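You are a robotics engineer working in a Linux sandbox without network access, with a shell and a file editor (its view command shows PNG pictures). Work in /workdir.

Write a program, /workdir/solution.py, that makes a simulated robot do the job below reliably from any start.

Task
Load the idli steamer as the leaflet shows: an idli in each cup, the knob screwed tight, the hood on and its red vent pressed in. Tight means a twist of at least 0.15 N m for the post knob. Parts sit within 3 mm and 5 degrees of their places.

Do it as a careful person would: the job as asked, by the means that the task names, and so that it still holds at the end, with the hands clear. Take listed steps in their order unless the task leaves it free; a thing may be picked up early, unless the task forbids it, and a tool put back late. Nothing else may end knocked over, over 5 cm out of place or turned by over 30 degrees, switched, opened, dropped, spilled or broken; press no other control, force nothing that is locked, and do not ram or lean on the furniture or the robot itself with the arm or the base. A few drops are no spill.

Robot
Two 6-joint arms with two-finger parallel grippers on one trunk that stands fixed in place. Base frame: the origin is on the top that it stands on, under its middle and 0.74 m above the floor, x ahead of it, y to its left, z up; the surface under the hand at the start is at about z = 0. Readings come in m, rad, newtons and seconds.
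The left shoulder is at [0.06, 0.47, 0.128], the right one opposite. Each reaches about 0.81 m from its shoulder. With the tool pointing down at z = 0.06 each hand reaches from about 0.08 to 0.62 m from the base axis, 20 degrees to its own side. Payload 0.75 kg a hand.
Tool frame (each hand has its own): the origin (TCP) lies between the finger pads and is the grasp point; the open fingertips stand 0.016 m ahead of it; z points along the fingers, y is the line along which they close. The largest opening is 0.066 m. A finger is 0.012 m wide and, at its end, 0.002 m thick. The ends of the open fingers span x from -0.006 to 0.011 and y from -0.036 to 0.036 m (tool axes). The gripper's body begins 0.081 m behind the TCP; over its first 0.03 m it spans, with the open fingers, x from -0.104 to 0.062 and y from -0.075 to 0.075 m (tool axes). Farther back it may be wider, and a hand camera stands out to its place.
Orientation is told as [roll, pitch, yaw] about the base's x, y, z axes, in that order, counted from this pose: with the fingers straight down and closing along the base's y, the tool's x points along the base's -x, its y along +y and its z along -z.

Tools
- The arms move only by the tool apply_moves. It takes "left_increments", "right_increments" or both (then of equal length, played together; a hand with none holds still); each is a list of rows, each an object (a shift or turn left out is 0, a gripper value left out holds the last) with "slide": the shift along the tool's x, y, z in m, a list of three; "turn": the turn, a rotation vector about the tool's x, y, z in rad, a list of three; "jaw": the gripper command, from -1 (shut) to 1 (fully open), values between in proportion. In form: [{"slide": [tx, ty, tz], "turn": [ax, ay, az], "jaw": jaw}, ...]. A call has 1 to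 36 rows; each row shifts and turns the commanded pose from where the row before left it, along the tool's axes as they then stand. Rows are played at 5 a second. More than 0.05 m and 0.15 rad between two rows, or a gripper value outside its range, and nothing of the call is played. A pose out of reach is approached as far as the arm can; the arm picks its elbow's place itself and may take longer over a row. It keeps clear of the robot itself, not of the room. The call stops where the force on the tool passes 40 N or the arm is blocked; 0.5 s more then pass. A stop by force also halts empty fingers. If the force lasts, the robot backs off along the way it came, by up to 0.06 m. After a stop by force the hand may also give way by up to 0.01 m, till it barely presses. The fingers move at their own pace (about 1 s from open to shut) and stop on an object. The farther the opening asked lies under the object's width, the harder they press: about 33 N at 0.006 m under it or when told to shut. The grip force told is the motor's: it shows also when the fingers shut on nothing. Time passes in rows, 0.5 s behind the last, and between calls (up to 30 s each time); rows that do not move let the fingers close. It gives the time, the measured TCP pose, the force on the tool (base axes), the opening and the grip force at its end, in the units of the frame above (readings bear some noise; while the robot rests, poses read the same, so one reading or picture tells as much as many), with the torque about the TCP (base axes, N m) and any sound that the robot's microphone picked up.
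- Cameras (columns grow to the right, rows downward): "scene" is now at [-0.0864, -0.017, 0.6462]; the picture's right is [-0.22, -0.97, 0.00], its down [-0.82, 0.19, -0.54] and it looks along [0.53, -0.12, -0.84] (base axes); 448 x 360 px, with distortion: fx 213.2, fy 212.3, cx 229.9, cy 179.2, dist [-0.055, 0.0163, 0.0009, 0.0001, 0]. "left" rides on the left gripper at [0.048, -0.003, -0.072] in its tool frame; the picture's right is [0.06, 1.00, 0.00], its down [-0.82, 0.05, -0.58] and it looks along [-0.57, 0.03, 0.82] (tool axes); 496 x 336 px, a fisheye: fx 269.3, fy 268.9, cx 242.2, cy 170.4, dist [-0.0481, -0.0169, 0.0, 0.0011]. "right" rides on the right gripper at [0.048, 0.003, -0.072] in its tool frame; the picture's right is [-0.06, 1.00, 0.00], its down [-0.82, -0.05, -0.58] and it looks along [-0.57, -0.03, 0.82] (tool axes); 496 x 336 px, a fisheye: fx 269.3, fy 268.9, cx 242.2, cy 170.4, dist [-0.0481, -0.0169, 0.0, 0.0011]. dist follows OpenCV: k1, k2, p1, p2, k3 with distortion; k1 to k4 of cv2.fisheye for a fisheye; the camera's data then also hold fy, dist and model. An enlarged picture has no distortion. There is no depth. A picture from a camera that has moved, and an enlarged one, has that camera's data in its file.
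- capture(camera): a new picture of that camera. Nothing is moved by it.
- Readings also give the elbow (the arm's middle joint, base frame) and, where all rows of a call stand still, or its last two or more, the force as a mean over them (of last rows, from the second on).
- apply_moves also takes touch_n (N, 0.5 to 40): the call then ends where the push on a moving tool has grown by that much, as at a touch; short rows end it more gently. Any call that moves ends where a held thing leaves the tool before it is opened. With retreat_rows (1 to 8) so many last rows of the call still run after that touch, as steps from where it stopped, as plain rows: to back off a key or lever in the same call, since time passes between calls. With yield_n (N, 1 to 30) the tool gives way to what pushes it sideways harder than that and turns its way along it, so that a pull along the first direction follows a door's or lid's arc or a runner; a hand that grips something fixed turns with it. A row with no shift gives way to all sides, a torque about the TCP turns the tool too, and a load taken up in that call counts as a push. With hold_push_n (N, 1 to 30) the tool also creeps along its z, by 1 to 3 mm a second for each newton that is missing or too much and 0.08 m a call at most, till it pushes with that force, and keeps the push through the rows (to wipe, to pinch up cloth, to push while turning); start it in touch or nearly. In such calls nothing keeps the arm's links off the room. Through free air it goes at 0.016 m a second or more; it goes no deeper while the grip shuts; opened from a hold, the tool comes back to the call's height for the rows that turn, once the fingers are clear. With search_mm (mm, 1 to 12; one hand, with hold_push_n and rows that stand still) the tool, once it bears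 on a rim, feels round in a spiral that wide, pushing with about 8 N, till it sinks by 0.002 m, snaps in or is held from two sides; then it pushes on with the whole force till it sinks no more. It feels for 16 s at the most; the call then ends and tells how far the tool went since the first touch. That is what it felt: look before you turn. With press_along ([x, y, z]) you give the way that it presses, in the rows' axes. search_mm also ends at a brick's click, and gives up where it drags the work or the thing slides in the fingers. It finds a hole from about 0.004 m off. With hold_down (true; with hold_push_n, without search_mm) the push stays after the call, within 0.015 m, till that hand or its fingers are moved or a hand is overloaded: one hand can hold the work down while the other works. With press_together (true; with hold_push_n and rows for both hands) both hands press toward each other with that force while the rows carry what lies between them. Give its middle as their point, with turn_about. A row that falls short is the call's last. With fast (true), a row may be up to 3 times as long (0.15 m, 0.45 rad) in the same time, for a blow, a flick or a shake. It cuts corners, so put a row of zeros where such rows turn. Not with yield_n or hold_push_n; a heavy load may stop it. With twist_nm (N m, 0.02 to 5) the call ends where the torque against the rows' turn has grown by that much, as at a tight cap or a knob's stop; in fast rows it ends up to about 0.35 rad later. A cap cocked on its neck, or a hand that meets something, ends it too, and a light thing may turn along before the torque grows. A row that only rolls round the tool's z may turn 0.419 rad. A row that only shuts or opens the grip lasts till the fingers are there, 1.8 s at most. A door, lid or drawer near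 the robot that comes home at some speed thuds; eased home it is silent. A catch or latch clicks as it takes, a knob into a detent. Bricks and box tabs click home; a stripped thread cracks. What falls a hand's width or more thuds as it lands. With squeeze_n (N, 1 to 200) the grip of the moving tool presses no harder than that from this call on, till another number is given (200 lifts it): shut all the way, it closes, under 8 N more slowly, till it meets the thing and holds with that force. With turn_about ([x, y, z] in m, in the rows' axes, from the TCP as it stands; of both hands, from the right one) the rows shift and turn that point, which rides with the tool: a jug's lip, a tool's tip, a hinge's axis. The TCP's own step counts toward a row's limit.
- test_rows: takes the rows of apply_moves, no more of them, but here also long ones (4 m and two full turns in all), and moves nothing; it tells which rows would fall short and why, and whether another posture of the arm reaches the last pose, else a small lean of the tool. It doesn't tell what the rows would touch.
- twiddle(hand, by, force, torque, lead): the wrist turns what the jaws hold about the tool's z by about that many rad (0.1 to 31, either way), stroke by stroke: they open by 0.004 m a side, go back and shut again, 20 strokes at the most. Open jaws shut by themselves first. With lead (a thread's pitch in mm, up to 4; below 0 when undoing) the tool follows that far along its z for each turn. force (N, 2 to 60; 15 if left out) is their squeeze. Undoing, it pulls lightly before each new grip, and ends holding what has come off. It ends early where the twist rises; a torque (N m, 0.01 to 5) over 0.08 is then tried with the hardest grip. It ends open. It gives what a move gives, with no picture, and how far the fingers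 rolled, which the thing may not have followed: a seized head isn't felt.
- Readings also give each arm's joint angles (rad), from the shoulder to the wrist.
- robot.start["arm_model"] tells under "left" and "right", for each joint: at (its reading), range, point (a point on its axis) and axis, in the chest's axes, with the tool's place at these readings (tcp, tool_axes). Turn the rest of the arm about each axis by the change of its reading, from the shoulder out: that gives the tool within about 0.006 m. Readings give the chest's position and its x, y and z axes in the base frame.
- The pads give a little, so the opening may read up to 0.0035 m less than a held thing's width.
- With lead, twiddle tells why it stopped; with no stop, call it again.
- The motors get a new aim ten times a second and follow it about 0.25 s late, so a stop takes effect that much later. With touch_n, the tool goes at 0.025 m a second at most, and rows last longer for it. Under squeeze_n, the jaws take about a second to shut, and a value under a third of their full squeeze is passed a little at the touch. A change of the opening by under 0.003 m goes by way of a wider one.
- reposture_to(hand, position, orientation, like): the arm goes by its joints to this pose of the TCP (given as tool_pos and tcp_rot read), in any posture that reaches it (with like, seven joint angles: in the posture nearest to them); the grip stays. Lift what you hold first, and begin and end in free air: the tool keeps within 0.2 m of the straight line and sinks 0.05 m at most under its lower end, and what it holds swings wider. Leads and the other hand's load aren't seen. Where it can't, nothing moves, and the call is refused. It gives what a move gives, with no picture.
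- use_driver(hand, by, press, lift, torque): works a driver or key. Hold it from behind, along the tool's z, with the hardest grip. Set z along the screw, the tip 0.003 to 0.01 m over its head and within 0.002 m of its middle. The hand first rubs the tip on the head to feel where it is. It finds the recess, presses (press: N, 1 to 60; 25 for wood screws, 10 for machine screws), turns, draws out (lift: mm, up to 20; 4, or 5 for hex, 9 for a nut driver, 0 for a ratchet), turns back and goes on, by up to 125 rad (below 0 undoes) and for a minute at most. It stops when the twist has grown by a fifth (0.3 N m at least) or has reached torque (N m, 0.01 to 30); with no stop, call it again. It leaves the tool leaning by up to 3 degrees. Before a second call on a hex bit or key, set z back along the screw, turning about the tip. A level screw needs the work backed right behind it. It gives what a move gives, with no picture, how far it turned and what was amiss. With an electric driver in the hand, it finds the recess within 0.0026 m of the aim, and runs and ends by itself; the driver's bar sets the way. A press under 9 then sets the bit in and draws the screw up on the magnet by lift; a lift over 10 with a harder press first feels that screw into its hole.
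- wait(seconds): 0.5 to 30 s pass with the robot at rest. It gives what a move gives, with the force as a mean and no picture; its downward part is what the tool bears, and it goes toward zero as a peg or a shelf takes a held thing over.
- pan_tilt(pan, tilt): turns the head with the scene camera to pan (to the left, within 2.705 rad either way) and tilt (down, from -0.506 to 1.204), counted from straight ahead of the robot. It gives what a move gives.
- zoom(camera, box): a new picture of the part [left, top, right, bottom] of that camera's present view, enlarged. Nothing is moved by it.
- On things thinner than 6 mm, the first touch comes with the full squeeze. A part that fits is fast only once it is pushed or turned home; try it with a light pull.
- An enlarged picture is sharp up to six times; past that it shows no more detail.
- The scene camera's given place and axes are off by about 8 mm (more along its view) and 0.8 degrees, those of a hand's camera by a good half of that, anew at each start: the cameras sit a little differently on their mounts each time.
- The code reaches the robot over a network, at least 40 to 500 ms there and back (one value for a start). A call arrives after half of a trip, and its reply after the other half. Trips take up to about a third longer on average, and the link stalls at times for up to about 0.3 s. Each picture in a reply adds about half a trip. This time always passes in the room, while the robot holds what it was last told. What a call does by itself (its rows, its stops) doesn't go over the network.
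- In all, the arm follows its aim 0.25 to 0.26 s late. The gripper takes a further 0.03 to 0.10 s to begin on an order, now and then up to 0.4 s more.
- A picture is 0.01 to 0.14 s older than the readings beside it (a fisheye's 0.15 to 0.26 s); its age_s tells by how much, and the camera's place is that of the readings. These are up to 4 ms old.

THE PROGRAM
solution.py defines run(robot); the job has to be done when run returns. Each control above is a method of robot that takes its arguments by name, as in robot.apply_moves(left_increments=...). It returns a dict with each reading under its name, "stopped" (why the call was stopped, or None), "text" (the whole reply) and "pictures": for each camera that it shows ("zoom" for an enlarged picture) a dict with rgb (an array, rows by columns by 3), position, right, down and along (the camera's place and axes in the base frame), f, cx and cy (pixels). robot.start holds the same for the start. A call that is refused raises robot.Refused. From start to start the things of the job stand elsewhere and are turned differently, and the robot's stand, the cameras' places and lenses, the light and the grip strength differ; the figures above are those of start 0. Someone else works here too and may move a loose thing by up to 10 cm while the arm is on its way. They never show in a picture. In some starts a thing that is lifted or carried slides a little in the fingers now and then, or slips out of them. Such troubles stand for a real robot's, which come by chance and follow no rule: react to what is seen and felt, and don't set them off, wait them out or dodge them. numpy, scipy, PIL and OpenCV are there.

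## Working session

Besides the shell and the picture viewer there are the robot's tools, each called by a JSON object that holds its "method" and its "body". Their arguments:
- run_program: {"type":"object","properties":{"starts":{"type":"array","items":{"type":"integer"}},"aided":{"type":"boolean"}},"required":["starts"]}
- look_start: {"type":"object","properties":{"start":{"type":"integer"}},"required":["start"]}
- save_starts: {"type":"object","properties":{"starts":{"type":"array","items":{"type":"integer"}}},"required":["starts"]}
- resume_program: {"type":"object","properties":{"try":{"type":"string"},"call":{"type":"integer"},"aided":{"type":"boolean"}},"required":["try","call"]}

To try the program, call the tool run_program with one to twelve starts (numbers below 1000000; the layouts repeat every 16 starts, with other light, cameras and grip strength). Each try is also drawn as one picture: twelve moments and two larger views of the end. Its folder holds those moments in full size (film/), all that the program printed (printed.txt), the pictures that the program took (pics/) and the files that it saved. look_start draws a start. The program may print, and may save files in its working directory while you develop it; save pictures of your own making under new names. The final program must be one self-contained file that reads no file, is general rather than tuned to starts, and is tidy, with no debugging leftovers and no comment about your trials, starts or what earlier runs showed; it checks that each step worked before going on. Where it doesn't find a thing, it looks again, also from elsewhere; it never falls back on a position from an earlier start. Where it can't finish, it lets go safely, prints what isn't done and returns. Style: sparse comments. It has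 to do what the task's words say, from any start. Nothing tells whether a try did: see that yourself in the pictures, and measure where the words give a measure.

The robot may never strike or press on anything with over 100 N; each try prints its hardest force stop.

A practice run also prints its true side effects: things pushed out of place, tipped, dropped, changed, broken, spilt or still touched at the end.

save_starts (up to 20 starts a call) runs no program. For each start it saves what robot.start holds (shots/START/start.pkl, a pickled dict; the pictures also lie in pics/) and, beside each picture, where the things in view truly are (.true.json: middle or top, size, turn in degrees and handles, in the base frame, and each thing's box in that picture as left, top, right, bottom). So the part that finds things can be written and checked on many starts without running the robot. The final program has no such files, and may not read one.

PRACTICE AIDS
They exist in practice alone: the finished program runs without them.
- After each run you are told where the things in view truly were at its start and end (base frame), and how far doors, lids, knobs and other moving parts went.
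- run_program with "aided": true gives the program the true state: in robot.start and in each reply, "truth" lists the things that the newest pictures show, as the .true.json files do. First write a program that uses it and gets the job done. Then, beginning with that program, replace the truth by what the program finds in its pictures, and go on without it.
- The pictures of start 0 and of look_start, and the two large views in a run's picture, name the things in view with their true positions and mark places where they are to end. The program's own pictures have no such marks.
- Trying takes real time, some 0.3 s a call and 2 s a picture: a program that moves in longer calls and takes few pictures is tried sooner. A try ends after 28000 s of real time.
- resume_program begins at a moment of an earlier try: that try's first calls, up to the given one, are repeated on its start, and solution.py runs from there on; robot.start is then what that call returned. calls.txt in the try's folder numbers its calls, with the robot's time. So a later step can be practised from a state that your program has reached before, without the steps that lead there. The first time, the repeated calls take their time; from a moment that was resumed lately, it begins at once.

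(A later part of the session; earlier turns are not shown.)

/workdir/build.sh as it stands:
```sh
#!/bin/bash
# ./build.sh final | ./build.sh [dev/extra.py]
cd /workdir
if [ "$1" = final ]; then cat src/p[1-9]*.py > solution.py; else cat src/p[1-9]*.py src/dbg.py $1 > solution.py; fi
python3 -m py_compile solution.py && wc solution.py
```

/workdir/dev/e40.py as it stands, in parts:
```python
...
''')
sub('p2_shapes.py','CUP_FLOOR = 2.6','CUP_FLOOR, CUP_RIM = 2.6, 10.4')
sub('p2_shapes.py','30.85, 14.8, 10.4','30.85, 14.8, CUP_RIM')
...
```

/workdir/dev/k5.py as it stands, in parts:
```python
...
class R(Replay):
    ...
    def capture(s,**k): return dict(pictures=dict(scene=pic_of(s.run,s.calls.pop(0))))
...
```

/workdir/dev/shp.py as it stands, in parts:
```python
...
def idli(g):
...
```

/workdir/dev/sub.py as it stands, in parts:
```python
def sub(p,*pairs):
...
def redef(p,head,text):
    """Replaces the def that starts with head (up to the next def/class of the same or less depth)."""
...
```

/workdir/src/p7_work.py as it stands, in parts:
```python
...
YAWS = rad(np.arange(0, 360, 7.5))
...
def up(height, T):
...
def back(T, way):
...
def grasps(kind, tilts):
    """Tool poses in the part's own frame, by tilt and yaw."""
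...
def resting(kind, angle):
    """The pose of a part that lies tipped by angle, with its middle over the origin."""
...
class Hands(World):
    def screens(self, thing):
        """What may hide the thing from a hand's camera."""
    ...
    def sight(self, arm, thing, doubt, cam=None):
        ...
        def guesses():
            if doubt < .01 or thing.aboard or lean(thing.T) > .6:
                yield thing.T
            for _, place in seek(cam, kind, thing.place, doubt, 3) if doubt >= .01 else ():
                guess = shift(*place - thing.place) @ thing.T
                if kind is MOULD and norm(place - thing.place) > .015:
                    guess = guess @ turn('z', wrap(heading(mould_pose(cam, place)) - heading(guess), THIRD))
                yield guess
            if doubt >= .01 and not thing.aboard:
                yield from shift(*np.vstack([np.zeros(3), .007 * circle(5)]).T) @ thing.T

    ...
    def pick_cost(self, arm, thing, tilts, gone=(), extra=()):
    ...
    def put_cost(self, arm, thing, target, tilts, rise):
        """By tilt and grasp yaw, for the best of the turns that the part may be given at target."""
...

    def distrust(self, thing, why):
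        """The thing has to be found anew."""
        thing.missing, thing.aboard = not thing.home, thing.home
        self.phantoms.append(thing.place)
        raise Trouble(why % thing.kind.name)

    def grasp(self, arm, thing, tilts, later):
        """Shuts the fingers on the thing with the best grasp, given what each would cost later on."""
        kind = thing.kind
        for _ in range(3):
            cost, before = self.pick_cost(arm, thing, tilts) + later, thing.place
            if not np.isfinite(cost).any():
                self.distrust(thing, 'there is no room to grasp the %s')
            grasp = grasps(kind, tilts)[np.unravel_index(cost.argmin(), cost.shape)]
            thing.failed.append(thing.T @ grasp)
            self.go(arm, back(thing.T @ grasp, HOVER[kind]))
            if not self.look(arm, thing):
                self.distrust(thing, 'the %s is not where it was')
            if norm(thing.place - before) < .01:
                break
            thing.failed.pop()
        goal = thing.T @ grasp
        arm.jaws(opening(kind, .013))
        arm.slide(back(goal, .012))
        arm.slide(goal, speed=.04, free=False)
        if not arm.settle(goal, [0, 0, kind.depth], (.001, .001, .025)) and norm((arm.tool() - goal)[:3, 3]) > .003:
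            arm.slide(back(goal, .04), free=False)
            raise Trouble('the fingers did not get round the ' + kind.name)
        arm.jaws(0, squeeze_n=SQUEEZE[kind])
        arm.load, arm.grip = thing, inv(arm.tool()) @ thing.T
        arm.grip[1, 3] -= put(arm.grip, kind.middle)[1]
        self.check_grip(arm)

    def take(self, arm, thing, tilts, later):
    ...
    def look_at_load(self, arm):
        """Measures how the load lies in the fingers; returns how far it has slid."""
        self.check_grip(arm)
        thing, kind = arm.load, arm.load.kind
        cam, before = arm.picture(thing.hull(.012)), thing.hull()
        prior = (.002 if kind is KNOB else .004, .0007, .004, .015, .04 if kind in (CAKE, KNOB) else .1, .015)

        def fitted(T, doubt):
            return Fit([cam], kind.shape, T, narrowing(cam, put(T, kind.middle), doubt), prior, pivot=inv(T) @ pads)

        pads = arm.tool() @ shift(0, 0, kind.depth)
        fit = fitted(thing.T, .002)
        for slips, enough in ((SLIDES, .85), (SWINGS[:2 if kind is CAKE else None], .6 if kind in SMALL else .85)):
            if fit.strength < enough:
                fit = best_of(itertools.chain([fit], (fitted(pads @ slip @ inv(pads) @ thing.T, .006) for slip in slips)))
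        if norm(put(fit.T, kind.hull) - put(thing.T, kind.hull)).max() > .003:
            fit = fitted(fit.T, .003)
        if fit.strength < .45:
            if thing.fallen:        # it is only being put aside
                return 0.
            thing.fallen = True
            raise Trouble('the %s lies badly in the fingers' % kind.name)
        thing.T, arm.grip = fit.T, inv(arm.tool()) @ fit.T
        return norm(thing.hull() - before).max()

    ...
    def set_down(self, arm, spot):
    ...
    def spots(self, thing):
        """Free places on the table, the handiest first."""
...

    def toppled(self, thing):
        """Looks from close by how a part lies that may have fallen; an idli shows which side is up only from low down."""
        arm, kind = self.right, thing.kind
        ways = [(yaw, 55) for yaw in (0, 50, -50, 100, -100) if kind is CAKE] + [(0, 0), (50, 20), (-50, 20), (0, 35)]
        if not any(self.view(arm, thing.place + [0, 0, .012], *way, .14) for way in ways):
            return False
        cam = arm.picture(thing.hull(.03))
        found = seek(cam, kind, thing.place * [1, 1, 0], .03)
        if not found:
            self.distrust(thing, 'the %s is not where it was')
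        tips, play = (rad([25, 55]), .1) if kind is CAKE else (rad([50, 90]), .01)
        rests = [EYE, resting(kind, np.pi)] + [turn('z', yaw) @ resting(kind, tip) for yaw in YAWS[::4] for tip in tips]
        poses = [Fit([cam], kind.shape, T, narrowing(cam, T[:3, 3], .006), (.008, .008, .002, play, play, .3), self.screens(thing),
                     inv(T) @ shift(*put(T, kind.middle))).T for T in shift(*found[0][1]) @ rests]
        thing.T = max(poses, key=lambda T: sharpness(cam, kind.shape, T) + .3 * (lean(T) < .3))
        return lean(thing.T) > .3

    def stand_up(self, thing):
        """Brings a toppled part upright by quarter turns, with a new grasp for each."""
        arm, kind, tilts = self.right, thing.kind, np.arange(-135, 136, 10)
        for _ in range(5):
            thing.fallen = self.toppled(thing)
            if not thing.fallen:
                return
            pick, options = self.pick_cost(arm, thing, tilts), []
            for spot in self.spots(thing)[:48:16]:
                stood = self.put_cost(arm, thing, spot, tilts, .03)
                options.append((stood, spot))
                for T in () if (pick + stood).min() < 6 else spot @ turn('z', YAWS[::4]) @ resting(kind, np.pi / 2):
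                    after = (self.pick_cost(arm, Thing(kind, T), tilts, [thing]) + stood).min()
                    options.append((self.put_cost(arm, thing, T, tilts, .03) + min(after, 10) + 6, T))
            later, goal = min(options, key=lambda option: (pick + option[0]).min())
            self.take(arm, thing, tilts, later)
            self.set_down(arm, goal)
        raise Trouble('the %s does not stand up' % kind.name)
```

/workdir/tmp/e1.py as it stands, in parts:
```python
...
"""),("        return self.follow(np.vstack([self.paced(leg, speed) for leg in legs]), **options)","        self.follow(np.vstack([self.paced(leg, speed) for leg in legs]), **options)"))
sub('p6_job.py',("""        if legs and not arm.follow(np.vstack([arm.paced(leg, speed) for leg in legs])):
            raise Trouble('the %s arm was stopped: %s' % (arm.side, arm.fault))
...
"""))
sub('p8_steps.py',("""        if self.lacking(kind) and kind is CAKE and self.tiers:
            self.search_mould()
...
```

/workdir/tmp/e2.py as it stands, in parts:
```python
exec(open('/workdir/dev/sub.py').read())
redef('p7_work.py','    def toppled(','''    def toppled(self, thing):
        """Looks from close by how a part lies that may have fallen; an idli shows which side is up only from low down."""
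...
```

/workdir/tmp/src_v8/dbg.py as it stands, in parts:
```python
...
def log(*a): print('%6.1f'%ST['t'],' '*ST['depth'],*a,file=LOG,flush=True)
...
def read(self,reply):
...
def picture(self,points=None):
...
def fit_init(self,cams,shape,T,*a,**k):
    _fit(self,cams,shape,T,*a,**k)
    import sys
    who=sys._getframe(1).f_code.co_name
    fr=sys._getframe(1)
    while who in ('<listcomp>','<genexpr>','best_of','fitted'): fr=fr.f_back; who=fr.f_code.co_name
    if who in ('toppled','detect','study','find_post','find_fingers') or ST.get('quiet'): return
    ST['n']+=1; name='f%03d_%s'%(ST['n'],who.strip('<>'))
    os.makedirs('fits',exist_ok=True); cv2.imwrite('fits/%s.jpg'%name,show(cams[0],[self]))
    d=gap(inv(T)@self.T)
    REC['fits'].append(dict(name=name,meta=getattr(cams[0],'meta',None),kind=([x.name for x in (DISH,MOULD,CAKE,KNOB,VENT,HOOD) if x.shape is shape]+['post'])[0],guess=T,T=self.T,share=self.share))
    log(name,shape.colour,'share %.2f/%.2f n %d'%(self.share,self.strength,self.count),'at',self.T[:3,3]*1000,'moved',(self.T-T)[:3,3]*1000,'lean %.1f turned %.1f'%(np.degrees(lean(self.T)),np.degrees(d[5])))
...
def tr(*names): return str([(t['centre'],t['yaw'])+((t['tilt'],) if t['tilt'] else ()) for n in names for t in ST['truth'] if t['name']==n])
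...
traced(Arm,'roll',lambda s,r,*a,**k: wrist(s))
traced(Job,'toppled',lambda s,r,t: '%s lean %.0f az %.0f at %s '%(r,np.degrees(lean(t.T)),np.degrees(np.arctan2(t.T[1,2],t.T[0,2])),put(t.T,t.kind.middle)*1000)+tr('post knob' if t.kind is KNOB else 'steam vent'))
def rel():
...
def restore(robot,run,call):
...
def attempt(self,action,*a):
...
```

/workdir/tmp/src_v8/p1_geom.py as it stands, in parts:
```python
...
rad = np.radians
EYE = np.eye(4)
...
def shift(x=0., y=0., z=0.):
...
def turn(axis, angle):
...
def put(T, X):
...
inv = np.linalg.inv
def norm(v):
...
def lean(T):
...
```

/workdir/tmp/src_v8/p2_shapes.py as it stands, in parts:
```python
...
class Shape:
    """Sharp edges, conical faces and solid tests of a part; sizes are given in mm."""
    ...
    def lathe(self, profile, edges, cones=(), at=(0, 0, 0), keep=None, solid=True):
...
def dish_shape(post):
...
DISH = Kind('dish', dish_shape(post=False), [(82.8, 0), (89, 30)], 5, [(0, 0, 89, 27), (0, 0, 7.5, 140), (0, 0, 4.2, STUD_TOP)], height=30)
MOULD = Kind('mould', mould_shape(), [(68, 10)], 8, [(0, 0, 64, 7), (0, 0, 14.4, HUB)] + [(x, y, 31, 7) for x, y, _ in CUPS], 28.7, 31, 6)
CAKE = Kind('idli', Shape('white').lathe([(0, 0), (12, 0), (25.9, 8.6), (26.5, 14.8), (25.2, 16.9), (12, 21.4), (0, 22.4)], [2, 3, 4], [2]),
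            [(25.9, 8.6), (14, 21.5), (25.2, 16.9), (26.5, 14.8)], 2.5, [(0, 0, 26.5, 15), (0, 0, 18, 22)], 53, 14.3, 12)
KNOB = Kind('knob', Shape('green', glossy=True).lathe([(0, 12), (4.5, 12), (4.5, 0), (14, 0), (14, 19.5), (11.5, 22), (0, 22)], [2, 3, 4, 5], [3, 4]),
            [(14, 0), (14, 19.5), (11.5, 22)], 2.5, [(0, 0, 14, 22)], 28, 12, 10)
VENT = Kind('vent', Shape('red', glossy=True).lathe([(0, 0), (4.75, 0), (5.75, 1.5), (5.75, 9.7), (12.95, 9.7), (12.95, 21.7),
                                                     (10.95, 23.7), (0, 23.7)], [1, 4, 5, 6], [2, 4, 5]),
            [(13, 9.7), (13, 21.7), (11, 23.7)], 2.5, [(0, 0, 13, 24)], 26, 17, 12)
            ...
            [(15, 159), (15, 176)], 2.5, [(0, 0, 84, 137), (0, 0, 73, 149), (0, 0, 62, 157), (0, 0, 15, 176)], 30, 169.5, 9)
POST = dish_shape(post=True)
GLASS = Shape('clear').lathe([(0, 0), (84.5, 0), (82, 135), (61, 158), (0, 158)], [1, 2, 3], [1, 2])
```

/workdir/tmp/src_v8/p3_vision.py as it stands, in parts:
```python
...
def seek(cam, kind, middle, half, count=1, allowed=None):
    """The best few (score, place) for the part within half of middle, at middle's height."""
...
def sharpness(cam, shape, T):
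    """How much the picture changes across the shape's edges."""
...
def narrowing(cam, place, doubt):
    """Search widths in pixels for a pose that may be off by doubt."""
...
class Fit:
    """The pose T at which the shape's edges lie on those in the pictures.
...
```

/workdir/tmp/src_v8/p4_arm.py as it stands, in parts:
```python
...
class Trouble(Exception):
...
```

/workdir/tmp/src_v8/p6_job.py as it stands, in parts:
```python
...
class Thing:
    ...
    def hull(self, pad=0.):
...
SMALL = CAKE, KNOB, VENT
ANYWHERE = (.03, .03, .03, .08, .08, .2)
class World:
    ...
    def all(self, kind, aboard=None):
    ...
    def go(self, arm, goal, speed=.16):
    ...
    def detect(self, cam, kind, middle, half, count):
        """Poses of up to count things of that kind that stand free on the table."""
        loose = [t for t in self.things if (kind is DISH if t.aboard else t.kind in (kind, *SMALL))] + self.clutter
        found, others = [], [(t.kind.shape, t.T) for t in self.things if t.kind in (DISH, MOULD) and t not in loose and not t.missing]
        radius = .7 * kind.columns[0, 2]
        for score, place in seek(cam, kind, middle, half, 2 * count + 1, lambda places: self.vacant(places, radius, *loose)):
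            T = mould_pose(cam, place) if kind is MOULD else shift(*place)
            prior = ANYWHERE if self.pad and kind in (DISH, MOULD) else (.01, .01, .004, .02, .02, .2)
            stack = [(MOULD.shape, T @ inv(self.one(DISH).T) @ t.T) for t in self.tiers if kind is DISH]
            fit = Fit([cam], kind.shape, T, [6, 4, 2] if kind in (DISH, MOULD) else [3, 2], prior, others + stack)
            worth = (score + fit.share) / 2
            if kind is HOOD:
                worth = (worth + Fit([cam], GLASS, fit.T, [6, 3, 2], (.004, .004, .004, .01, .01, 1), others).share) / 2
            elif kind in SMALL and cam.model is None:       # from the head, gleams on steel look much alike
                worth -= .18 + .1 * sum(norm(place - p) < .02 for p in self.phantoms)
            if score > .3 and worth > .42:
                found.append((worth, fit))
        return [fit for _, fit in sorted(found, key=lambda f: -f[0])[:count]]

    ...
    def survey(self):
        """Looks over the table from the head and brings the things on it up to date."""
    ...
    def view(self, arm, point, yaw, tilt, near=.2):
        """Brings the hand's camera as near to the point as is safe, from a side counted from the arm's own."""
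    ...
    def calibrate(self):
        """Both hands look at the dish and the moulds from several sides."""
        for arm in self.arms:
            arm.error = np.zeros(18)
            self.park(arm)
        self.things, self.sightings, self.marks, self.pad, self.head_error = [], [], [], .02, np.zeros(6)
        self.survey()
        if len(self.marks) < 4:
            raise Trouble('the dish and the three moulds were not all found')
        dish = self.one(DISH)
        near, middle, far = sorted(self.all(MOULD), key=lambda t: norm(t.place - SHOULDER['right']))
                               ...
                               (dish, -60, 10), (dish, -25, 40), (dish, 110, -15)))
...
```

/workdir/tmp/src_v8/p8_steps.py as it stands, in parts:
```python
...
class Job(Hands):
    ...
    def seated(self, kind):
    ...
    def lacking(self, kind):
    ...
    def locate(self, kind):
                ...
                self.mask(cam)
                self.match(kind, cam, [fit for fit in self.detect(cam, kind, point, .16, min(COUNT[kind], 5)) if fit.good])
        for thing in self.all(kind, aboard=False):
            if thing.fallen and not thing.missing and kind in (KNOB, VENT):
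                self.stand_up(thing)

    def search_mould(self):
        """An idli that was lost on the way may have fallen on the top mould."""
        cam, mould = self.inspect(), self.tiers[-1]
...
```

```bash
cd /workdir; cat > tmp/e3.py <<'E'
exec(open('/workdir/dev/sub.py').read())
redef('p7_work.py','    def toppled(','''    def toppled(self, thing):
        """Looks from close by how a part lies that may have fallen, and whether it is there at all."""
        arm, kind = self.right, thing.kind
        if not any(self.view(arm, thing.place + [0, 0, .012], *way, .14) for way in ((0, 0), (50, 20), (-50, 20), (0, 35))):
            return False
        cam = arm.picture(thing.hull(.03))
        tips, play = (rad([25, 55]), .1) if kind is CAKE else (rad([50, 90]), .01)
        rests = [EYE] + [resting(kind, np.pi)] * (kind is not CAKE) + [turn('z', yaw) @ resting(kind, tip) for yaw in YAWS[::4] for tip in tips]
        fits = [self.lying(cam, thing, kind.shape, T, play) for _, place in seek(cam, kind, thing.place * [1, 1, 0], .03) for T in shift(*place) @ rests]
        fits = [fit for fit in fits if fit.good or kind is not CAKE]
        if not fits:
            self.distrust(thing)
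            return False
        thing.T = max((fit.T for fit in fits), key=lambda T: sharpness(cam, kind.shape, T) + .3 * (lean(T) < .3))
        return lean(thing.T) > .3 or kind is CAKE and self.upturned(thing)

    def lying(self, cam, thing, shape, T, play):
        """The fit of a part that lies on the table about as T tells."""
        return Fit([cam], shape, T, narrowing(cam, T[:3, 3], .006), (.008, .008, .003, play, play, .3), self.screens(thing),
                   inv(T) @ shift(*put(T, thing.kind.middle)))

    def upturned(self, idli):
        """Whether an idli has its flat side up, which shows only from low down."""
        arm, tilts = self.right, np.array([50, 55])
        cost = self.pick_cost(arm, Thing(CAKE, shift(*idli.place[:2], .003)), tilts)
        if cost.min() < 2:
            idli.fallen = False
            self.go(arm, back(shift(*idli.place[:2], .003) @ grasps(CAKE, tilts)[np.unravel_index(cost.argmin(), cost.shape)], .06))
            cam = arm.picture(idli.hull(.025))
            for _, place in seek(cam, CAKE, idli.place * [1, 1, 0], .03):
                fit = self.lying(cam, idli, FLAT_SIDE, shift(*place) @ resting(CAKE, np.pi), .05)
                if self.lying(cam, idli, FLAT_SIDE, fit.T, .05).strength > .85:
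                    idli.T = shift(*idli.place[:2], .002) @ resting(CAKE, np.pi)
        return lean(idli.T) > .3
''')
redef('p7_work.py','    def stand_up(','''    def stand_up(self, thing):
        """Brings a toppled part upright by quarter turns, with a new grasp for each; an idli tips over the rest of the way itself."""
        arm, kind = self.right, thing.kind
        tilts, halfway = np.arange(-135, 136, 10), resting(kind, np.pi / 2)
        if kind is CAKE:
            tilts, halfway = np.r_[-40:41:10, 140], up(.004, resting(kind, rad(77)))
        for _ in range(5):
            thing.fallen = self.toppled(thing)
            if not thing.fallen:
                return
            pick, options = self.pick_cost(arm, thing, tilts), []
            for spot in self.spots(thing)[:48:16]:
                stood = self.put_cost(arm, thing, spot, tilts, .03)
                options.append((stood, spot))
                for T in () if (pick + stood).min() < 6 else spot @ turn('z', YAWS[::4]) @ halfway:
                    after = (self.pick_cost(arm, Thing(kind, T), tilts, [thing]) + stood).min()
                    options.append((self.put_cost(arm, thing, T, tilts, .03) + min(after, 10) + 6, T))
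            later, goal = min(options, key=lambda option: (pick + option[0]).min())
            self.take(arm, thing, tilts, later)
            thing.fallen = True
            self.set_down(arm, goal)
        thing.fallen = False
        raise Trouble('the %s does not stand up' % kind.name)
''')
redef('p7_work.py','    def distrust(','''    def distrust(self, thing):
        """The thing has to be found anew."""
        thing.missing, thing.aboard = not thing.home, thing.home
        self.phantoms.append(thing.place)
''')
sub('p7_work.py',("""                self.distrust(thing, 'there is no room to grasp the %s')
""","""                self.distrust(thing)
                raise Trouble('there is no room to grasp the ' + kind.name)
"""),("""                self.distrust(thing, 'the %s is not where it was')
""","""                self.distrust(thing)
                raise Trouble('the %s is not where it was' % kind.name)
"""),("lean(thing.T) > .6:","lean(thing.T) > .3:"),("""            thing.fallen = True
            self.set_down(arm, goal)
        thing.fallen = False
""","""            self.set_down(arm, goal)
"""))
sub('p2_shapes.py',("POST = dish_shape(post=True)\n","POST = dish_shape(post=True)\nFLAT_SIDE = Shape('white').lathe([(0, 0), (12, 0), (25, 7), (26.5, 14.8), (12, 21.4), (0, 22.4)], [1, 2], [1, 2])\n"))
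sub('p6_job.py',("""            prior = ANYWHERE if self.pad and kind in (DISH, MOULD) else (.01, .01, .004, .02, .02, .2)
""","""            tip = .2 if kind is CAKE and cam.model else .02
            prior = ANYWHERE if self.pad and kind in (DISH, MOULD) else (.01, .01, .004, tip, tip, .2)
"""))
sub('p8_steps.py',("""            self.survey()
        if self.lacking(kind) and kind is KNOB""","""            self.survey()
        self.tend(kind)
        if self.lacking(kind) and kind is KNOB"""),
("""if fit.good])
        for thing in self.all(kind, aboard=False):
            if thing.fallen and not thing.missing and kind in (KNOB, VENT):
""","""if fit.good])
                self.tend(kind)

    def tend(self, kind):
        for thing in self.all(kind, aboard=False):
            if thing.fallen and not thing.missing and kind in SMALL:
"""))
sub('dbg.py',("tr('post knob' if t.kind is KNOB else 'steam vent'))","(tr('post knob' if t.kind is KNOB else 'steam vent') if t.kind is not CAKE else str([(x['centre'],x['tilt']) for x in ST['truth'] if x['name']=='idli' and norm(np.array(x['centre'][:2])-t.place[:2])<.04])))"),
("'best_of','fitted')","'best_of','fitted','lying')"))
E
python3 tmp/e3.py; grep -n "distrust" src/*.py | cut -c1-120
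for s in 222 223 226 227; do echo $s $(grep -E "DROP|snapshot" runs/035_start$s/dbg.txt | awk '/DROP/{d=$3; f=1; next} f{print "D" d "=" $3; f=0}'); done
cat > dev/x42.py <<'E'

def DEV(robot):
    run,call=open('/workdir/tmp/case.txt').read().split()
    job=restore(robot,run,int(call)); n=len(job.seated(CAKE))
    any(job.attempt(job.recover) for _ in range(4))
    for k in range(5):
        if job.attempt(job.locate,CAKE): break
        any(job.attempt(job.recover) for _ in range(4))
    for arm in job.arms: job.attempt(job.park,arm)
    robot.capture(camera='scene')
    print('lacking',job.lacking(CAKE),[(x['centre'],x['tilt']) for x in ST['truth'] if x['name']=='idli' and x['tilt']>12])
E
./build.sh dev/x42.py
```

```text
src/p7_work.py:113:    def distrust(self, thing):
src/p7_work.py:124:                self.distrust(thing)
src/p7_work.py:130:                self.distrust(thing)
src/p7_work.py:264:            self.distrust(thing)
222 D0=94 D1=142 D2=169 D3=263 D4=288 D5=314 D6=426
223 D0=93 D1=118 D2=144 D3=202 D4=227 D5=282 D6=353 D7=492
226 D0=93 D1=143 D2=168 D3=226 D4=285 D5=329 D6=400 D7=444 D8=559
227 D0=110 D1=136 D2=160 D3=253 D4=365 D5=406 D6=548 D7=602
  2055  13133 107520 solution.py
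```

```bash
cd /workdir; cat > dev/x42.py <<'E'

def DEV(robot):
    CASES={541.9:('035_start222',314),722.6:('035_start222',426),426.5:('035_start223',227),875.9:('035_start223',492),859.9:('035_start226',444),1072.6:('035_start226',559),413.3:('035_start227',253),624.4:('035_start227',406),466.7:('035_start226',226)}
    run,call=CASES[min(CASES,key=lambda t:abs(t-robot.start['time_s']))]; log('CASE',run,call,robot.start['time_s'])
    job=restore(robot,run,int(call)); n=len(job.seated(CAKE))
    any(job.attempt(job.recover) for _ in range(4))
    for k in range(5):
        if job.attempt(job.locate,CAKE): break
        any(job.attempt(job.recover) for _ in range(4))
    for arm in job.arms: job.attempt(job.park,arm)
    robot.capture(camera='scene')
    print('lacking',job.lacking(CAKE),[(x['centre'],x['tilt']) for x in ST['truth'] if x['name']=='idli' and x['tilt']>12])
E
./build.sh dev/x42.py
```

```text
  2056  13136 107835 solution.py
```

{"method": "resume_program", "body": {"try": "035_start222", "call": 426, "aided": true}}

```text
start 222: the program ran to its end; ended at 859 s after 59 calls; force stops 0; side effects: none; picture: runs/037_start222/film.png
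truly, at the start (base frame, m): steamer dish middle [0.325, -0.11, 0.079], turned -90.0 degrees; idli mould middle [0.229, 0.06, 0.021], turned -90.0 degrees; idli middle [0.202, -0.468, 0.015], turned -6.0 degrees; idli middle [0.121, -0.354, 0.011], turned 63.0 degrees; idli middle [0.088, -0.194, 0.011], turned -157.0 degrees; idli mould middle [0.25, 0.217, 0.021], turned -55.0 degrees; idli middle [0.226, -0.262, 0.015], turned 121.0 degrees; idli middle [0.452, -0.478, 0.011], turned -171.0 degrees; idli middle [0.464, -0.159, 0.011], turned 87.0 degrees; idli mould middle [0.427, 0.227, 0.021], turned -97.0 degrees; idli middle [0.342, -0.348, 0.015], turned -27.0 degrees; idli middle [0.31, -0.466, 0.015], turned 85.0 degrees; idli middle [0.47, -0.301, 0.011], turned 73.0 degrees; steamer hood middle [0.46, 0.05, 0.088], turned -90.0 degrees; post knob middle [0.086, -0.078, 0.011], turned 77.0 degrees; steam vent middle [0.191, -0.078, 0.012], turned -13.0 degrees
truly, at the end (base frame, m): steamer dish middle [0.326, -0.108, 0.079], turned -91.0 degrees; idli mould middle [0.321, -0.107, 0.041], turned -91.0 degrees; idli middle [0.202, -0.468, 0.015], turned -6.0 degrees; idli middle [0.283, -0.107, 0.076], turned 141.0 degrees; idli mould middle [0.32, -0.108, 0.083], turned -90.0 degrees; idli middle [0.224, -0.263, 0.015], turned 119.0 degrees; idli middle [0.282, -0.108, 0.034], turned -120.0 degrees; idli middle [0.348, -0.072, 0.034], turned -127.0 degrees; idli mould middle [0.329, -0.103, 0.125], turned 150.0 degrees; idli middle [0.347, -0.145, 0.076], turned 26.0 degrees; idli middle [0.169, 0.048, 0.011], turned -143.0 degrees; idli middle [0.349, -0.144, 0.034], turned 123.0 degrees; steamer hood middle [0.46, 0.05, 0.088], turned -90.0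 degrees; post knob middle [0.086, -0.078, 0.011], turned 77.0 degrees; steam vent middle [0.191, -0.078, 0.012], turned -13.0 degrees; filter lid middle [0.255, 0.395, 0.014], turned -90.0 degrees
put aside: the idli is not in the fingers
lacking 0 [([0.283, -0.107, 0.076], 179)]
```

{"method": "resume_program", "body": {"try": "035_start223", "call": 227, "aided": true}}

```text
start 223: the program ran to its end; ended at 543 s after 50 calls; force stops 0; side effects: none; picture: runs/038_start223/film.png
truly, at the start (base frame, m): steamer dish middle [0.325, -0.11, 0.079], turned -90.0 degrees; idli mould middle [0.229, 0.06, 0.021], turned -90.0 degrees; idli middle [0.271, -0.271, 0.015], turned -88.0 degrees; idli middle [0.225, -0.395, 0.015], turned -3.0 degrees; idli middle [0.319, -0.37, 0.015], turned 165.0 degrees; idli mould middle [0.25, 0.217, 0.021], turned -55.0 degrees; idli middle [0.07, -0.177, 0.011], turned 87.0 degrees; idli middle [0.463, -0.253, 0.011], turned -135.0 degrees; idli middle [0.454, -0.356, 0.011], turned 129.0 degrees; idli mould middle [0.415, 0.227, 0.021], turned -110.0 degrees; idli middle [0.287, -0.469, 0.016], turned 10.0 degrees; idli middle [0.083, -0.3, 0.011], turned -136.0 degrees; idli middle [0.368, -0.443, 0.015], turned -90.0 degrees; steamer hood middle [0.46, 0.05, 0.088], turned -90.0 degrees; post knob middle [0.122, -0.014, 0.011], turned -124.0 degrees; steam vent middle [0.141, -0.11, 0.012], turned -149.0 degrees
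truly, at the end (base frame, m): steamer dish middle [0.326, -0.109, 0.079], turned -90.0 degrees; idli mould middle [0.32, -0.109, 0.041], turned -90.0 degrees; idli middle [0.282, -0.109, 0.034], turned -15.0 degrees; idli middle [0.225, -0.395, 0.015], turned -3.0 degrees; idli middle [0.319, -0.37, 0.015], turned 165.0 degrees; idli mould middle [0.32, -0.108, 0.084], turned -90.0 degrees; idli middle [0.347, -0.07, 0.074], turned 78.0 degrees; idli middle [0.346, -0.146, 0.034], turned -114.0 degrees; idli mould middle [0.415, 0.227, 0.021], turned -110.0 degrees; idli middle [0.287, -0.469, 0.016], turned 10.0 degrees; idli middle [0.083, -0.3, 0.011], turned -136.0 degrees; idli middle [0.176, -0.024, 0.011], turned -12.0 degrees; steamer hood middle [0.46, 0.05, 0.088], turned -90.0 degrees; post knob middle [0.122, -0.014, 0.011], turned -124.0 degrees; steam vent middle [0.141, -0.11, 0.012], turned -149.0 degrees; filter lid middle [0.255, 0.395, 0.014], turned -90.0 degrees
put aside: the idli is not in the fingers
lacking 0 []
```

{"method": "resume_program", "body": {"try": "035_start227", "call": 253, "aided": true}}

```text
start 227: the program ran to its end; ended at 484 s after 49 calls; force stops 0; side effects: none; picture: runs/039_start227/film.png
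truly, at the start (base frame, m): steamer dish middle [0.345, -0.12, 0.079], turned -91.0 degrees; idli mould middle [0.242, 0.058, 0.021], turned -89.0 degrees; idli middle [0.206, -0.35, 0.015], turned -96.0 degrees; idli middle [0.366, -0.449, 0.015], turned 34.0 degrees; idli middle [0.055, -0.177, 0.011], turned 95.0 degrees; idli mould middle [0.25, 0.217, 0.021], turned -55.0 degrees; idli middle [0.085, -0.298, 0.011], turned 143.0 degrees; idli middle [0.29, -0.365, 0.015], turned -90.0 degrees; idli middle [0.227, -0.446, 0.015], turned 25.0 degrees; idli mould middle [0.419, 0.264, 0.021], turned -98.0 degrees; idli middle [-0.009, -0.317, 0.011], turned 121.0 degrees; idli middle [0.368, -0.365, 0.015], turned -90.0 degrees; idli middle [0.466, -0.334, 0.011], turned 35.0 degrees; steamer hood middle [0.46, 0.05, 0.088], turned -90.0 degrees; post knob middle [0.484, -0.147, 0.011], turned -91.0 degrees; steam vent middle [0.092, -0.028, 0.012], turned -61.0 degrees
truly, at the end (base frame, m): steamer dish middle [0.346, -0.119, 0.079], turned -91.0 degrees; idli mould middle [0.34, -0.119, 0.041], turned -86.0 degrees; idli middle [0.206, -0.35, 0.015], turned -96.0 degrees; idli middle [0.458, -0.139, 0.011], turned -15.0 degrees; idli middle [0.055, -0.177, 0.011], turned 95.0 degrees; idli mould middle [0.339, -0.119, 0.083], turned -91.0 degrees; idli middle [0.304, -0.121, 0.034], turned -166.0 degrees; idli middle [0.29, -0.365, 0.015], turned -90.0 degrees; idli middle [0.227, -0.446, 0.015], turned 25.0 degrees; idli mould middle [0.419, 0.264, 0.021], turned -98.0 degrees; idli middle [-0.009, -0.317, 0.011], turned 121.0 degrees; idli middle [0.369, -0.154, 0.034], turned 81.0 degrees; steamer hood middle [0.46, 0.05, 0.088], turned -90.0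 degrees; post knob middle [0.229, -0.055, 0.011], turned -59.0 degrees; steam vent middle [0.092, -0.028, 0.012], turned -61.0 degrees; filter lid middle [0.255, 0.395, 0.014], turned -90.0 degrees
put aside: the idli is not in the fingers
locate: the idli is not in the fingers
lacking 0 []
```

```bash
cd /workdir && ls && cat build.sh && wc -l src/*.py && ls runs 2>/dev/null | tail -20; cat dev/lg
```

```text
__pycache__
build.sh
dev
pics
runs
shots
solution.py
src
start0
tmp
view.py
#!/bin/bash
# ./build.sh final | ./build.sh [dev/extra.py]
cd /workdir
if [ "$1" = final ]; then cat src/p[1-9]*.py > solution.py; else cat src/p[1-9]*.py src/dbg.py $1 > solution.py; fi
python3 -m py_compile solution.py && wc solution.py
   133 src/dbg.py
   131 src/p1_geom.py
   142 src/p2_shapes.py
   217 src/p3_vision.py
   168 src/p4_arm.py
   140 src/p5_plan.py
   378 src/p6_job.py
   308 src/p7_work.py
   427 src/p8_steps.py
  2044 total
034_start212
034_start213
034_start214
034_start215
034_start219
034_start220
034_start221
035_start222
035_start223
035_start224
035_start225
035_start226
035_start227
036_start228
036_start229
036_start230
036_start231
037_start222
038_start223
039_start227
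#!/bin/bash
# lg run start pattern [lines]
awk -v p="$3" '$0~p{f=1} f' /workdir/runs/$1_start$2/dbg.txt | grep -v -E "f[0-9]*_look_at_load|> (release|bring|thread|inspect)|None [a-z]* joints allow[^|]*$" | cut -c1-${5:-170} | head -${4:-40}
```

```bash
cd /workdir && cat src/p1_geom.py src/p2_shapes.py
```

```text
"""Loads the idli steamer: moulds and idlis tier by tier, then the knob, the hood and its vent."""
import itertools

import cv2
import numpy as np
from scipy.optimize import least_squares
from scipy.spatial.transform import Rotation

MM = 1e-3
rad = np.radians
EYE = np.eye(4)
DOWN = np.diag([-1., 1, -1, 1])


# ---------------------------------------------------------------- geometry

def shift(x=0., y=0., z=0.):
    p = np.stack(np.broadcast_arrays(x, y, z), -1)
    T = np.tile(EYE, p.shape[:-1] + (1, 1))
    T[..., :3, 3] = p
    return T


def turn(axis, angle):
    T = np.tile(EYE, np.shape(angle) + (1, 1))
    i, j = {'x': (1, 2), 'y': (2, 0), 'z': (0, 1)}[axis]
    T[..., i, i] = T[..., j, j] = np.cos(angle)
    T[..., j, i] = np.sin(angle)
    T[..., i, j] = -np.sin(angle)
    return T


def step(d):
    T = shift(*d[:3])
    T[:3, :3] = cv2.Rodrigues(np.array(d[3:6], float))[0]
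    return T


def gap(T):
    return np.concatenate([T[..., :3, 3], Rotation.from_matrix(T[..., :3, :3]).as_rotvec()], -1)


def put(T, X):
    return np.asarray(X) @ np.swapaxes(T[..., :3, :3], -1, -2) + (T[..., None, :3, 3] if T.ndim > 2 else T[:3, 3])


inv = np.linalg.inv


def norm(v):
    return np.linalg.norm(v, axis=-1)


def unit(v):
    return v / (norm(v)[..., None] + 1e-12)


def wrap(a, period=2 * np.pi):
    return (a + period / 2) % period - period / 2


def ramp(x, a, b):
    return np.clip((x - a) / (b - a), 0, 1)


def circle(n):
    a = np.arange(n) * 2 * np.pi / n
    return np.c_[np.cos(a), np.sin(a), 0 * a]


def heading(T):
    return np.arctan2(T[..., 1, 0] - T[..., 0, 1], T[..., 0, 0] + T[..., 1, 1])


def lean(T):
    return np.arccos(np.clip(T[..., 2, 2], -1, 1))


def upright(T):
    return shift(*T[:3, 3]) @ turn('z', heading(T))


def hand(yaw, tilt):
    """Fingers down, then tipped forward by tilt toward the direction yaw."""
    return turn('z', yaw) @ turn('y', -tilt) @ DOWN


def between(A, B, u):
    d = gap(inv(A) @ B)
    return np.array([A @ step(d * t) for t in u])


# -------------------------------------------------------------- kinematics

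SHOULDER = {'left': np.array([.06, .47, .128]), 'right': np.array([.06, -.47, .128])}
UPPER, CRANK, FORE, WRIST = .3, .05955, .3, .1997
LOW = np.array([-3.05, -1.81, .035, -3.05, 0, -3.05])
HIGH = np.array([3.05, 1.22, 3.1, 3.05, 2.19, 3.05])
FLANGE = shift(WRIST) @ turn('y', np.pi / 2)


def elbow(q):
    return turn('z', q[..., 0]) @ turn('y', q[..., 1]) @ shift(CRANK, 0, UPPER) @ turn('y', q[..., 2] - np.pi / 2)


def forward(q):
    """Tool pose seen from the shoulder."""
    return elbow(q) @ shift(FORE) @ turn('x', q[..., 3]) @ turn('y', q[..., 4]) @ turn('x', q[..., 5]) @ FLANGE


def inverse(T):
    """Joint angles for a tool pose seen from the shoulder; NaN where it is out of reach."""
    W = T @ inv(FLANGE)
    x, y, z = np.moveaxis(W[..., :3, 3], -1, 0)
    r, a = np.hypot(x, y), np.hypot(CRANK, UPPER)
    d = np.hypot(r, z)
    with np.errstate(invalid='ignore'):
        rise = np.arctan2(z, r) + np.arccos((a * a + d * d - FORE ** 2) / (2 * a * d))
    swing, lift = np.arctan2(y, x), np.arctan2(UPPER, CRANK) - rise
    pitch = -np.arctan2(z - a * np.sin(rise), r - a * np.cos(rise))
    M = turn('y', -pitch) @ turn('z', -swing) @ W
    return np.stack([swing, lift, pitch - lift + np.pi / 2, np.arctan2(M[..., 1, 0], -M[..., 2, 0]),
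                     np.arccos(np.clip(M[..., 0, 0], -1, 1)), np.arctan2(M[..., 0, 1], M[..., 0, 2])], -1)


def strain(q):
    """Cost of a posture; infinite at a limit, at full stretch or with a straight wrist."""
    room = np.minimum(q - LOW, HIGH - q) - [.05, .05, .5, .1, .22, .1]
    cost = (ramp(room, .3, 0) ** 2).sum(-1) + .03 * (q[..., 3] ** 2 + q[..., 5] ** 2)
    return np.where((room > 0).all(-1), cost, np.inf)


# ------------------------------------------------------- shapes of the parts

class Shape:
    """Sharp edges, conical faces and solid tests of a part; sizes are given in mm."""

    def __init__(self, colour, glossy=False):
        self.colour, self.glossy = colour, glossy
        self.edges, self.cones, self.solids = np.zeros((0, 4, 3)), [], []

    def add(self, X, tangent, normal1, normal2):
        self.edges = np.concatenate([self.edges, np.stack(np.broadcast_arrays(X * MM, tangent, normal1, normal2), 1)])

    def line(self, a, b, normal1, normal2, n):
        a, b, normal1, normal2 = np.array([a, b, normal1, normal2], float)
        self.add(a + np.linspace(.1, .9, n)[:, None] * (b - a), unit(b - a), unit(normal1), unit(normal2))

    def lathe(self, profile, edges, cones=(), at=(0, 0, 0), keep=None, solid=True):
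        P, at = np.array(profile, float), np.array(at, float)
        N = unit(np.roll(P, -1, 0) - P)[:, ::-1] * [1, -1]
        for i in edges:
            e = circle(int(np.clip(P[i, 0] * 3, 48, 144)))
            X = at + e * P[i, 0] + [0, 0, P[i, 1]]
            k = keep(X) if keep else slice(None)
            self.add(X[k], np.cross([0, 0, 1], e[k]), *[e[k] * n[0] + [0, 0, n[1]] for n in (N[i - 1], N[i])])
        self.cones += [(P[i] * MM, P[i + 1] * MM, N[i]) for i in cones]
        if solid:
            grid = np.zeros((P.max(0)[::-1] * 4 + 4).astype(int), np.uint8)
            cv2.fillPoly(grid, [np.round(P * 4 + [0, 1]).astype(np.int32)], 1)
            self.solids.append(lambda X: grid[np.clip(X[..., 2] * 4 + 1.5, 0, len(grid) - 1).astype(int), np.minimum(
                np.hypot(X[..., 0], X[..., 1]) * 4 + .5, grid.shape[1] - 1).astype(int)] > 0)
        return self

    def hides(self, X, eye):
        depth = np.r_[np.arange(2.5, 12, 1.2), np.arange(12, 170, 2.)]
        Y = X[:, None] / MM + unit(eye - X)[:, None] * depth[:, None]
        hit = np.zeros(Y.shape[:2], bool)
        for solid in self.solids:
            hit |= solid(Y)
        return (hit & (depth * MM < norm(eye - X)[:, None])).any(1)

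    def outline(self, eye):
        """Edge points seen from eye: place, tangent, outward direction and whether on the silhouette."""
        X, tangent, normal1, normal2 = self.edges.transpose(1, 0, 2)
        facing = np.array([(n * unit(eye - X)).sum(1) for n in (normal1, normal2)])
        k = facing.max(0) > .03
        found = [(X[k], tangent[k], unit(normal1 + normal2)[k], facing.min(0)[k] < .03)]
        for a, b, n in self.cones:
            cos = (a[0] - n[1] * (eye[2] - a[1]) / n[0]) / (np.hypot(*eye[:2]) + 1e-9)
            count = int(np.clip(norm(b - a) / 1.2e-3, 3, 16))
            for side in (-1, 1) if abs(cos) < 1 else ():
                B = turn('z', np.arctan2(eye[1], eye[0]) + side * np.arccos(cos))[:3, [0, 2]].T
                found.append(((a + np.linspace(.12, .88, count)[:, None] * (b - a)) @ B, np.tile(unit(b - a) @ B, (count, 1)),
                              np.tile(n @ B, (count, 1)), np.ones(count, bool)))
        X, tangent, out, rim = map(np.concatenate, zip(*found))
        k = ~self.hides(X + out * 6e-4, eye)
        return X[k], tangent[k], out[k], rim[k]


COLLAR, HUB, STUD_TOP, LEDGE = 19.8, 42, 156.6, 21.5
CUPS = -42.9 * circle(3)
CUP_FLOOR, CUP_RIM = 2.6, 10.4


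def dish_shape(post):
    s = Shape('green').lathe([(0, 0), (82.8, 0), (88.8, 30), (86, 30), (85, 21), (80.2, 21), (79.1, 5.2), (13, 5.2),
                              (13, 19.1), (0, 19.1)], [1, 2, 5, 6, 7, 8], [7])
    s.lathe([(0, 144.5), (4.05, 144.5), (4.05, STUD_TOP - 1.2), (3.05, STUD_TOP), (0, STUD_TOP)], [2, 3], [1, 2])
    corners = np.vstack([put(turn('z', k * 2 * np.pi / 3), [[7.75, -1.41, 0], [7.75, 1.41, 0]]) for k in range(3)])
    foot, neck, top = corners + [0, 0, COLLAR], corners + [0, 0, 133], corners * .56 + [0, 0, 144.5]
    side, taper = (unit(np.cross(np.roll(a, -1, 0) - a, b - a)) for a, b in ((foot, neck), (neck, top)))
    for k in range(6 if post else 0):
        s.line(foot[k], neck[k], side[k - 1], side[k], 24)
        s.line(neck[k], top[k], taper[k - 1], taper[k], 6)
        if k % 2:
            s.line(neck[k], neck[(k + 1) % 6], side[k], taper[k], 6)
    s.solids.append(lambda X: (X[..., 2] > 0) & (X[..., 2] < 144.5) & (
        X @ side.T < (side * corners).sum(1) * np.interp(X[..., 2:], [133, 144.5], [1, .56])).all(-1))
    return s


def mould_shape():
    s, hub, plate, cup, floor, z = Shape('orange'), 14.36, 63.9, 30.85, 14.8, CUP_RIM

    def from_cup(X):
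        return np.min([np.hypot(X[..., 0] - c[0], X[..., 1] - c[1]) for c in CUPS], 0)

    s.lathe([(0, 0), (hub, 0), (hub, z), (hub, HUB), (0, HUB)], [3], [2])
    s.lathe([(plate, z - 2), (plate, z), (hub, z), (hub, HUB)], [1, 2], keep=lambda X: from_cup(X) > cup + 1, solid=False)
    bowl = [(0, 0), (floor, 0), (cup, z - 1.5), (cup, z), (cup - 1, z), (floor, CUP_FLOOR), (0, CUP_FLOOR)]
    for c in CUPS:
        s.lathe(bowl, [3], at=c, keep=lambda X: norm(X[:, :2]) > plate + 1, solid=False)
        s.lathe(bowl, [5], at=c, solid=False)
    hole = 11 * circle(3)
    for k in range(3):
        s.line(hole[k - 1] + [0, 0, HUB], hole[k] + [0, 0, HUB], [0, 0, 1], -hole[k - 1] - hole[k], 14)
    s.solids.append(lambda X: ((norm(X[..., :2]) < plate) | (from_cup(X) < cup))
                    & (np.abs(X[..., 2] + 1.5 - np.interp(from_cup(X), [floor, cup], [CUP_FLOOR, z])) < 1.4))
    return s


def fingers_shape(width):
    s, eye = Shape('dark'), np.array([48, 0, -72])
    a, b, c = np.array([[8, .08, 16], [-2, .1, 16.13], [8, 1.51, 16]]) + [0, width / MM / 2, 0]
    for p, q, out, n in ((a, b, [0, -1, 0], 12), (b, b + [-8.3, 2.5, -24], [0, -1, 0], 14),
                         (c, c + [5.2, 9.6, -24], [1, 0, 0], 14), (a, c, [1, 0, 1], 3)):
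        for mirror in np.array([[1, 1, 1], [1, -1, 1]]):
            view = unit(eye - p * mirror)
            across = unit(np.cross(view, (q - p) * mirror))
            across *= np.sign(across @ (out * mirror))
            s.line(p * mirror, q * mirror, across + view, across - view, n)
    return s


class Kind:
    """rings (radius, height) outline the part for a search and columns (x, y, radius, top) for clearance.

    It is gripped where it is width wide, at that height, depth ahead of the TCP.
    """

    def __init__(self, name, shape, rings, blur, columns, width=0, height=0, depth=0):
        self.name, self.shape = name, shape
        self.rings, self.blur, self.columns = np.array(rings) * MM, blur * MM, np.array(columns) * MM
        self.width, self.depth, self.middle = width * MM, depth * MM, np.array([0, 0, height * MM])
        self.hull = np.vstack([circle(24) * r + [0, 0, z] for r, z in self.rings])


DISH = Kind('dish', dish_shape(post=False), [(82.8, 0), (89, 30)], 5, [(0, 0, 89, 27), (0, 0, 7.5, 140), (0, 0, 4.2, STUD_TOP)], height=30)
MOULD = Kind('mould', mould_shape(), [(68, 10)], 8, [(0, 0, 64, 7), (0, 0, 14.4, HUB)] + [(x, y, 31, 7) for x, y, _ in CUPS], 28.7, 31, 6)
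CAKE = Kind('idli', Shape('white').lathe([(0, 0), (12, 0), (25.9, 8.6), (26.5, 14.8), (25.2, 16.9), (12, 21.4), (0, 22.4)], [2, 3, 4], [2]),
            [(25.9, 8.6), (14, 21.5), (25.2, 16.9), (26.5, 14.8)], 2.5, [(0, 0, 26.5, 15), (0, 0, 18, 22)], 53, 14.3, 12)
KNOB = Kind('knob', Shape('green', glossy=True).lathe([(0, 12), (4.5, 12), (4.5, 0), (14, 0), (14, 19.5), (11.5, 22), (0, 22)], [2, 3, 4, 5], [3, 4]),
            [(14, 0), (14, 19.5), (11.5, 22)], 2.5, [(0, 0, 14, 22)], 28, 12, 10)
VENT = Kind('vent', Shape('red', glossy=True).lathe([(0, 0), (4.75, 0), (5.75, 1.5), (5.75, 9.7), (12.95, 9.7), (12.95, 21.7),
                                                     (10.95, 23.7), (0, 23.7)], [1, 4, 5, 6], [2, 4, 5]),
            [(13, 9.7), (13, 21.7), (11, 23.7)], 2.5, [(0, 0, 13, 24)], 26, 17, 12)
HOOD = Kind('hood', Shape('green', glossy=True).lathe([(6, 158.3), (14.95, 158.3), (14.95, 176), (7.3, 176), (6, 174.7)], [1, 2, 3, 4], [1]),
            [(15, 159), (15, 176)], 2.5, [(0, 0, 84, 137), (0, 0, 73, 149), (0, 0, 62, 157), (0, 0, 15, 176)], 30, 169.5, 9)
POST = dish_shape(post=True)
FLAT_SIDE = Shape('white').lathe([(0, 0), (12, 0), (25, 7), (26.5, 14.8), (12, 21.4), (0, 22.4)], [1, 2], [1, 2])
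GLASS = Shape('clear').lathe([(0, 0), (84.5, 0), (82, 135), (61, 158), (0, 158)], [1, 2, 3], [1, 2])
```

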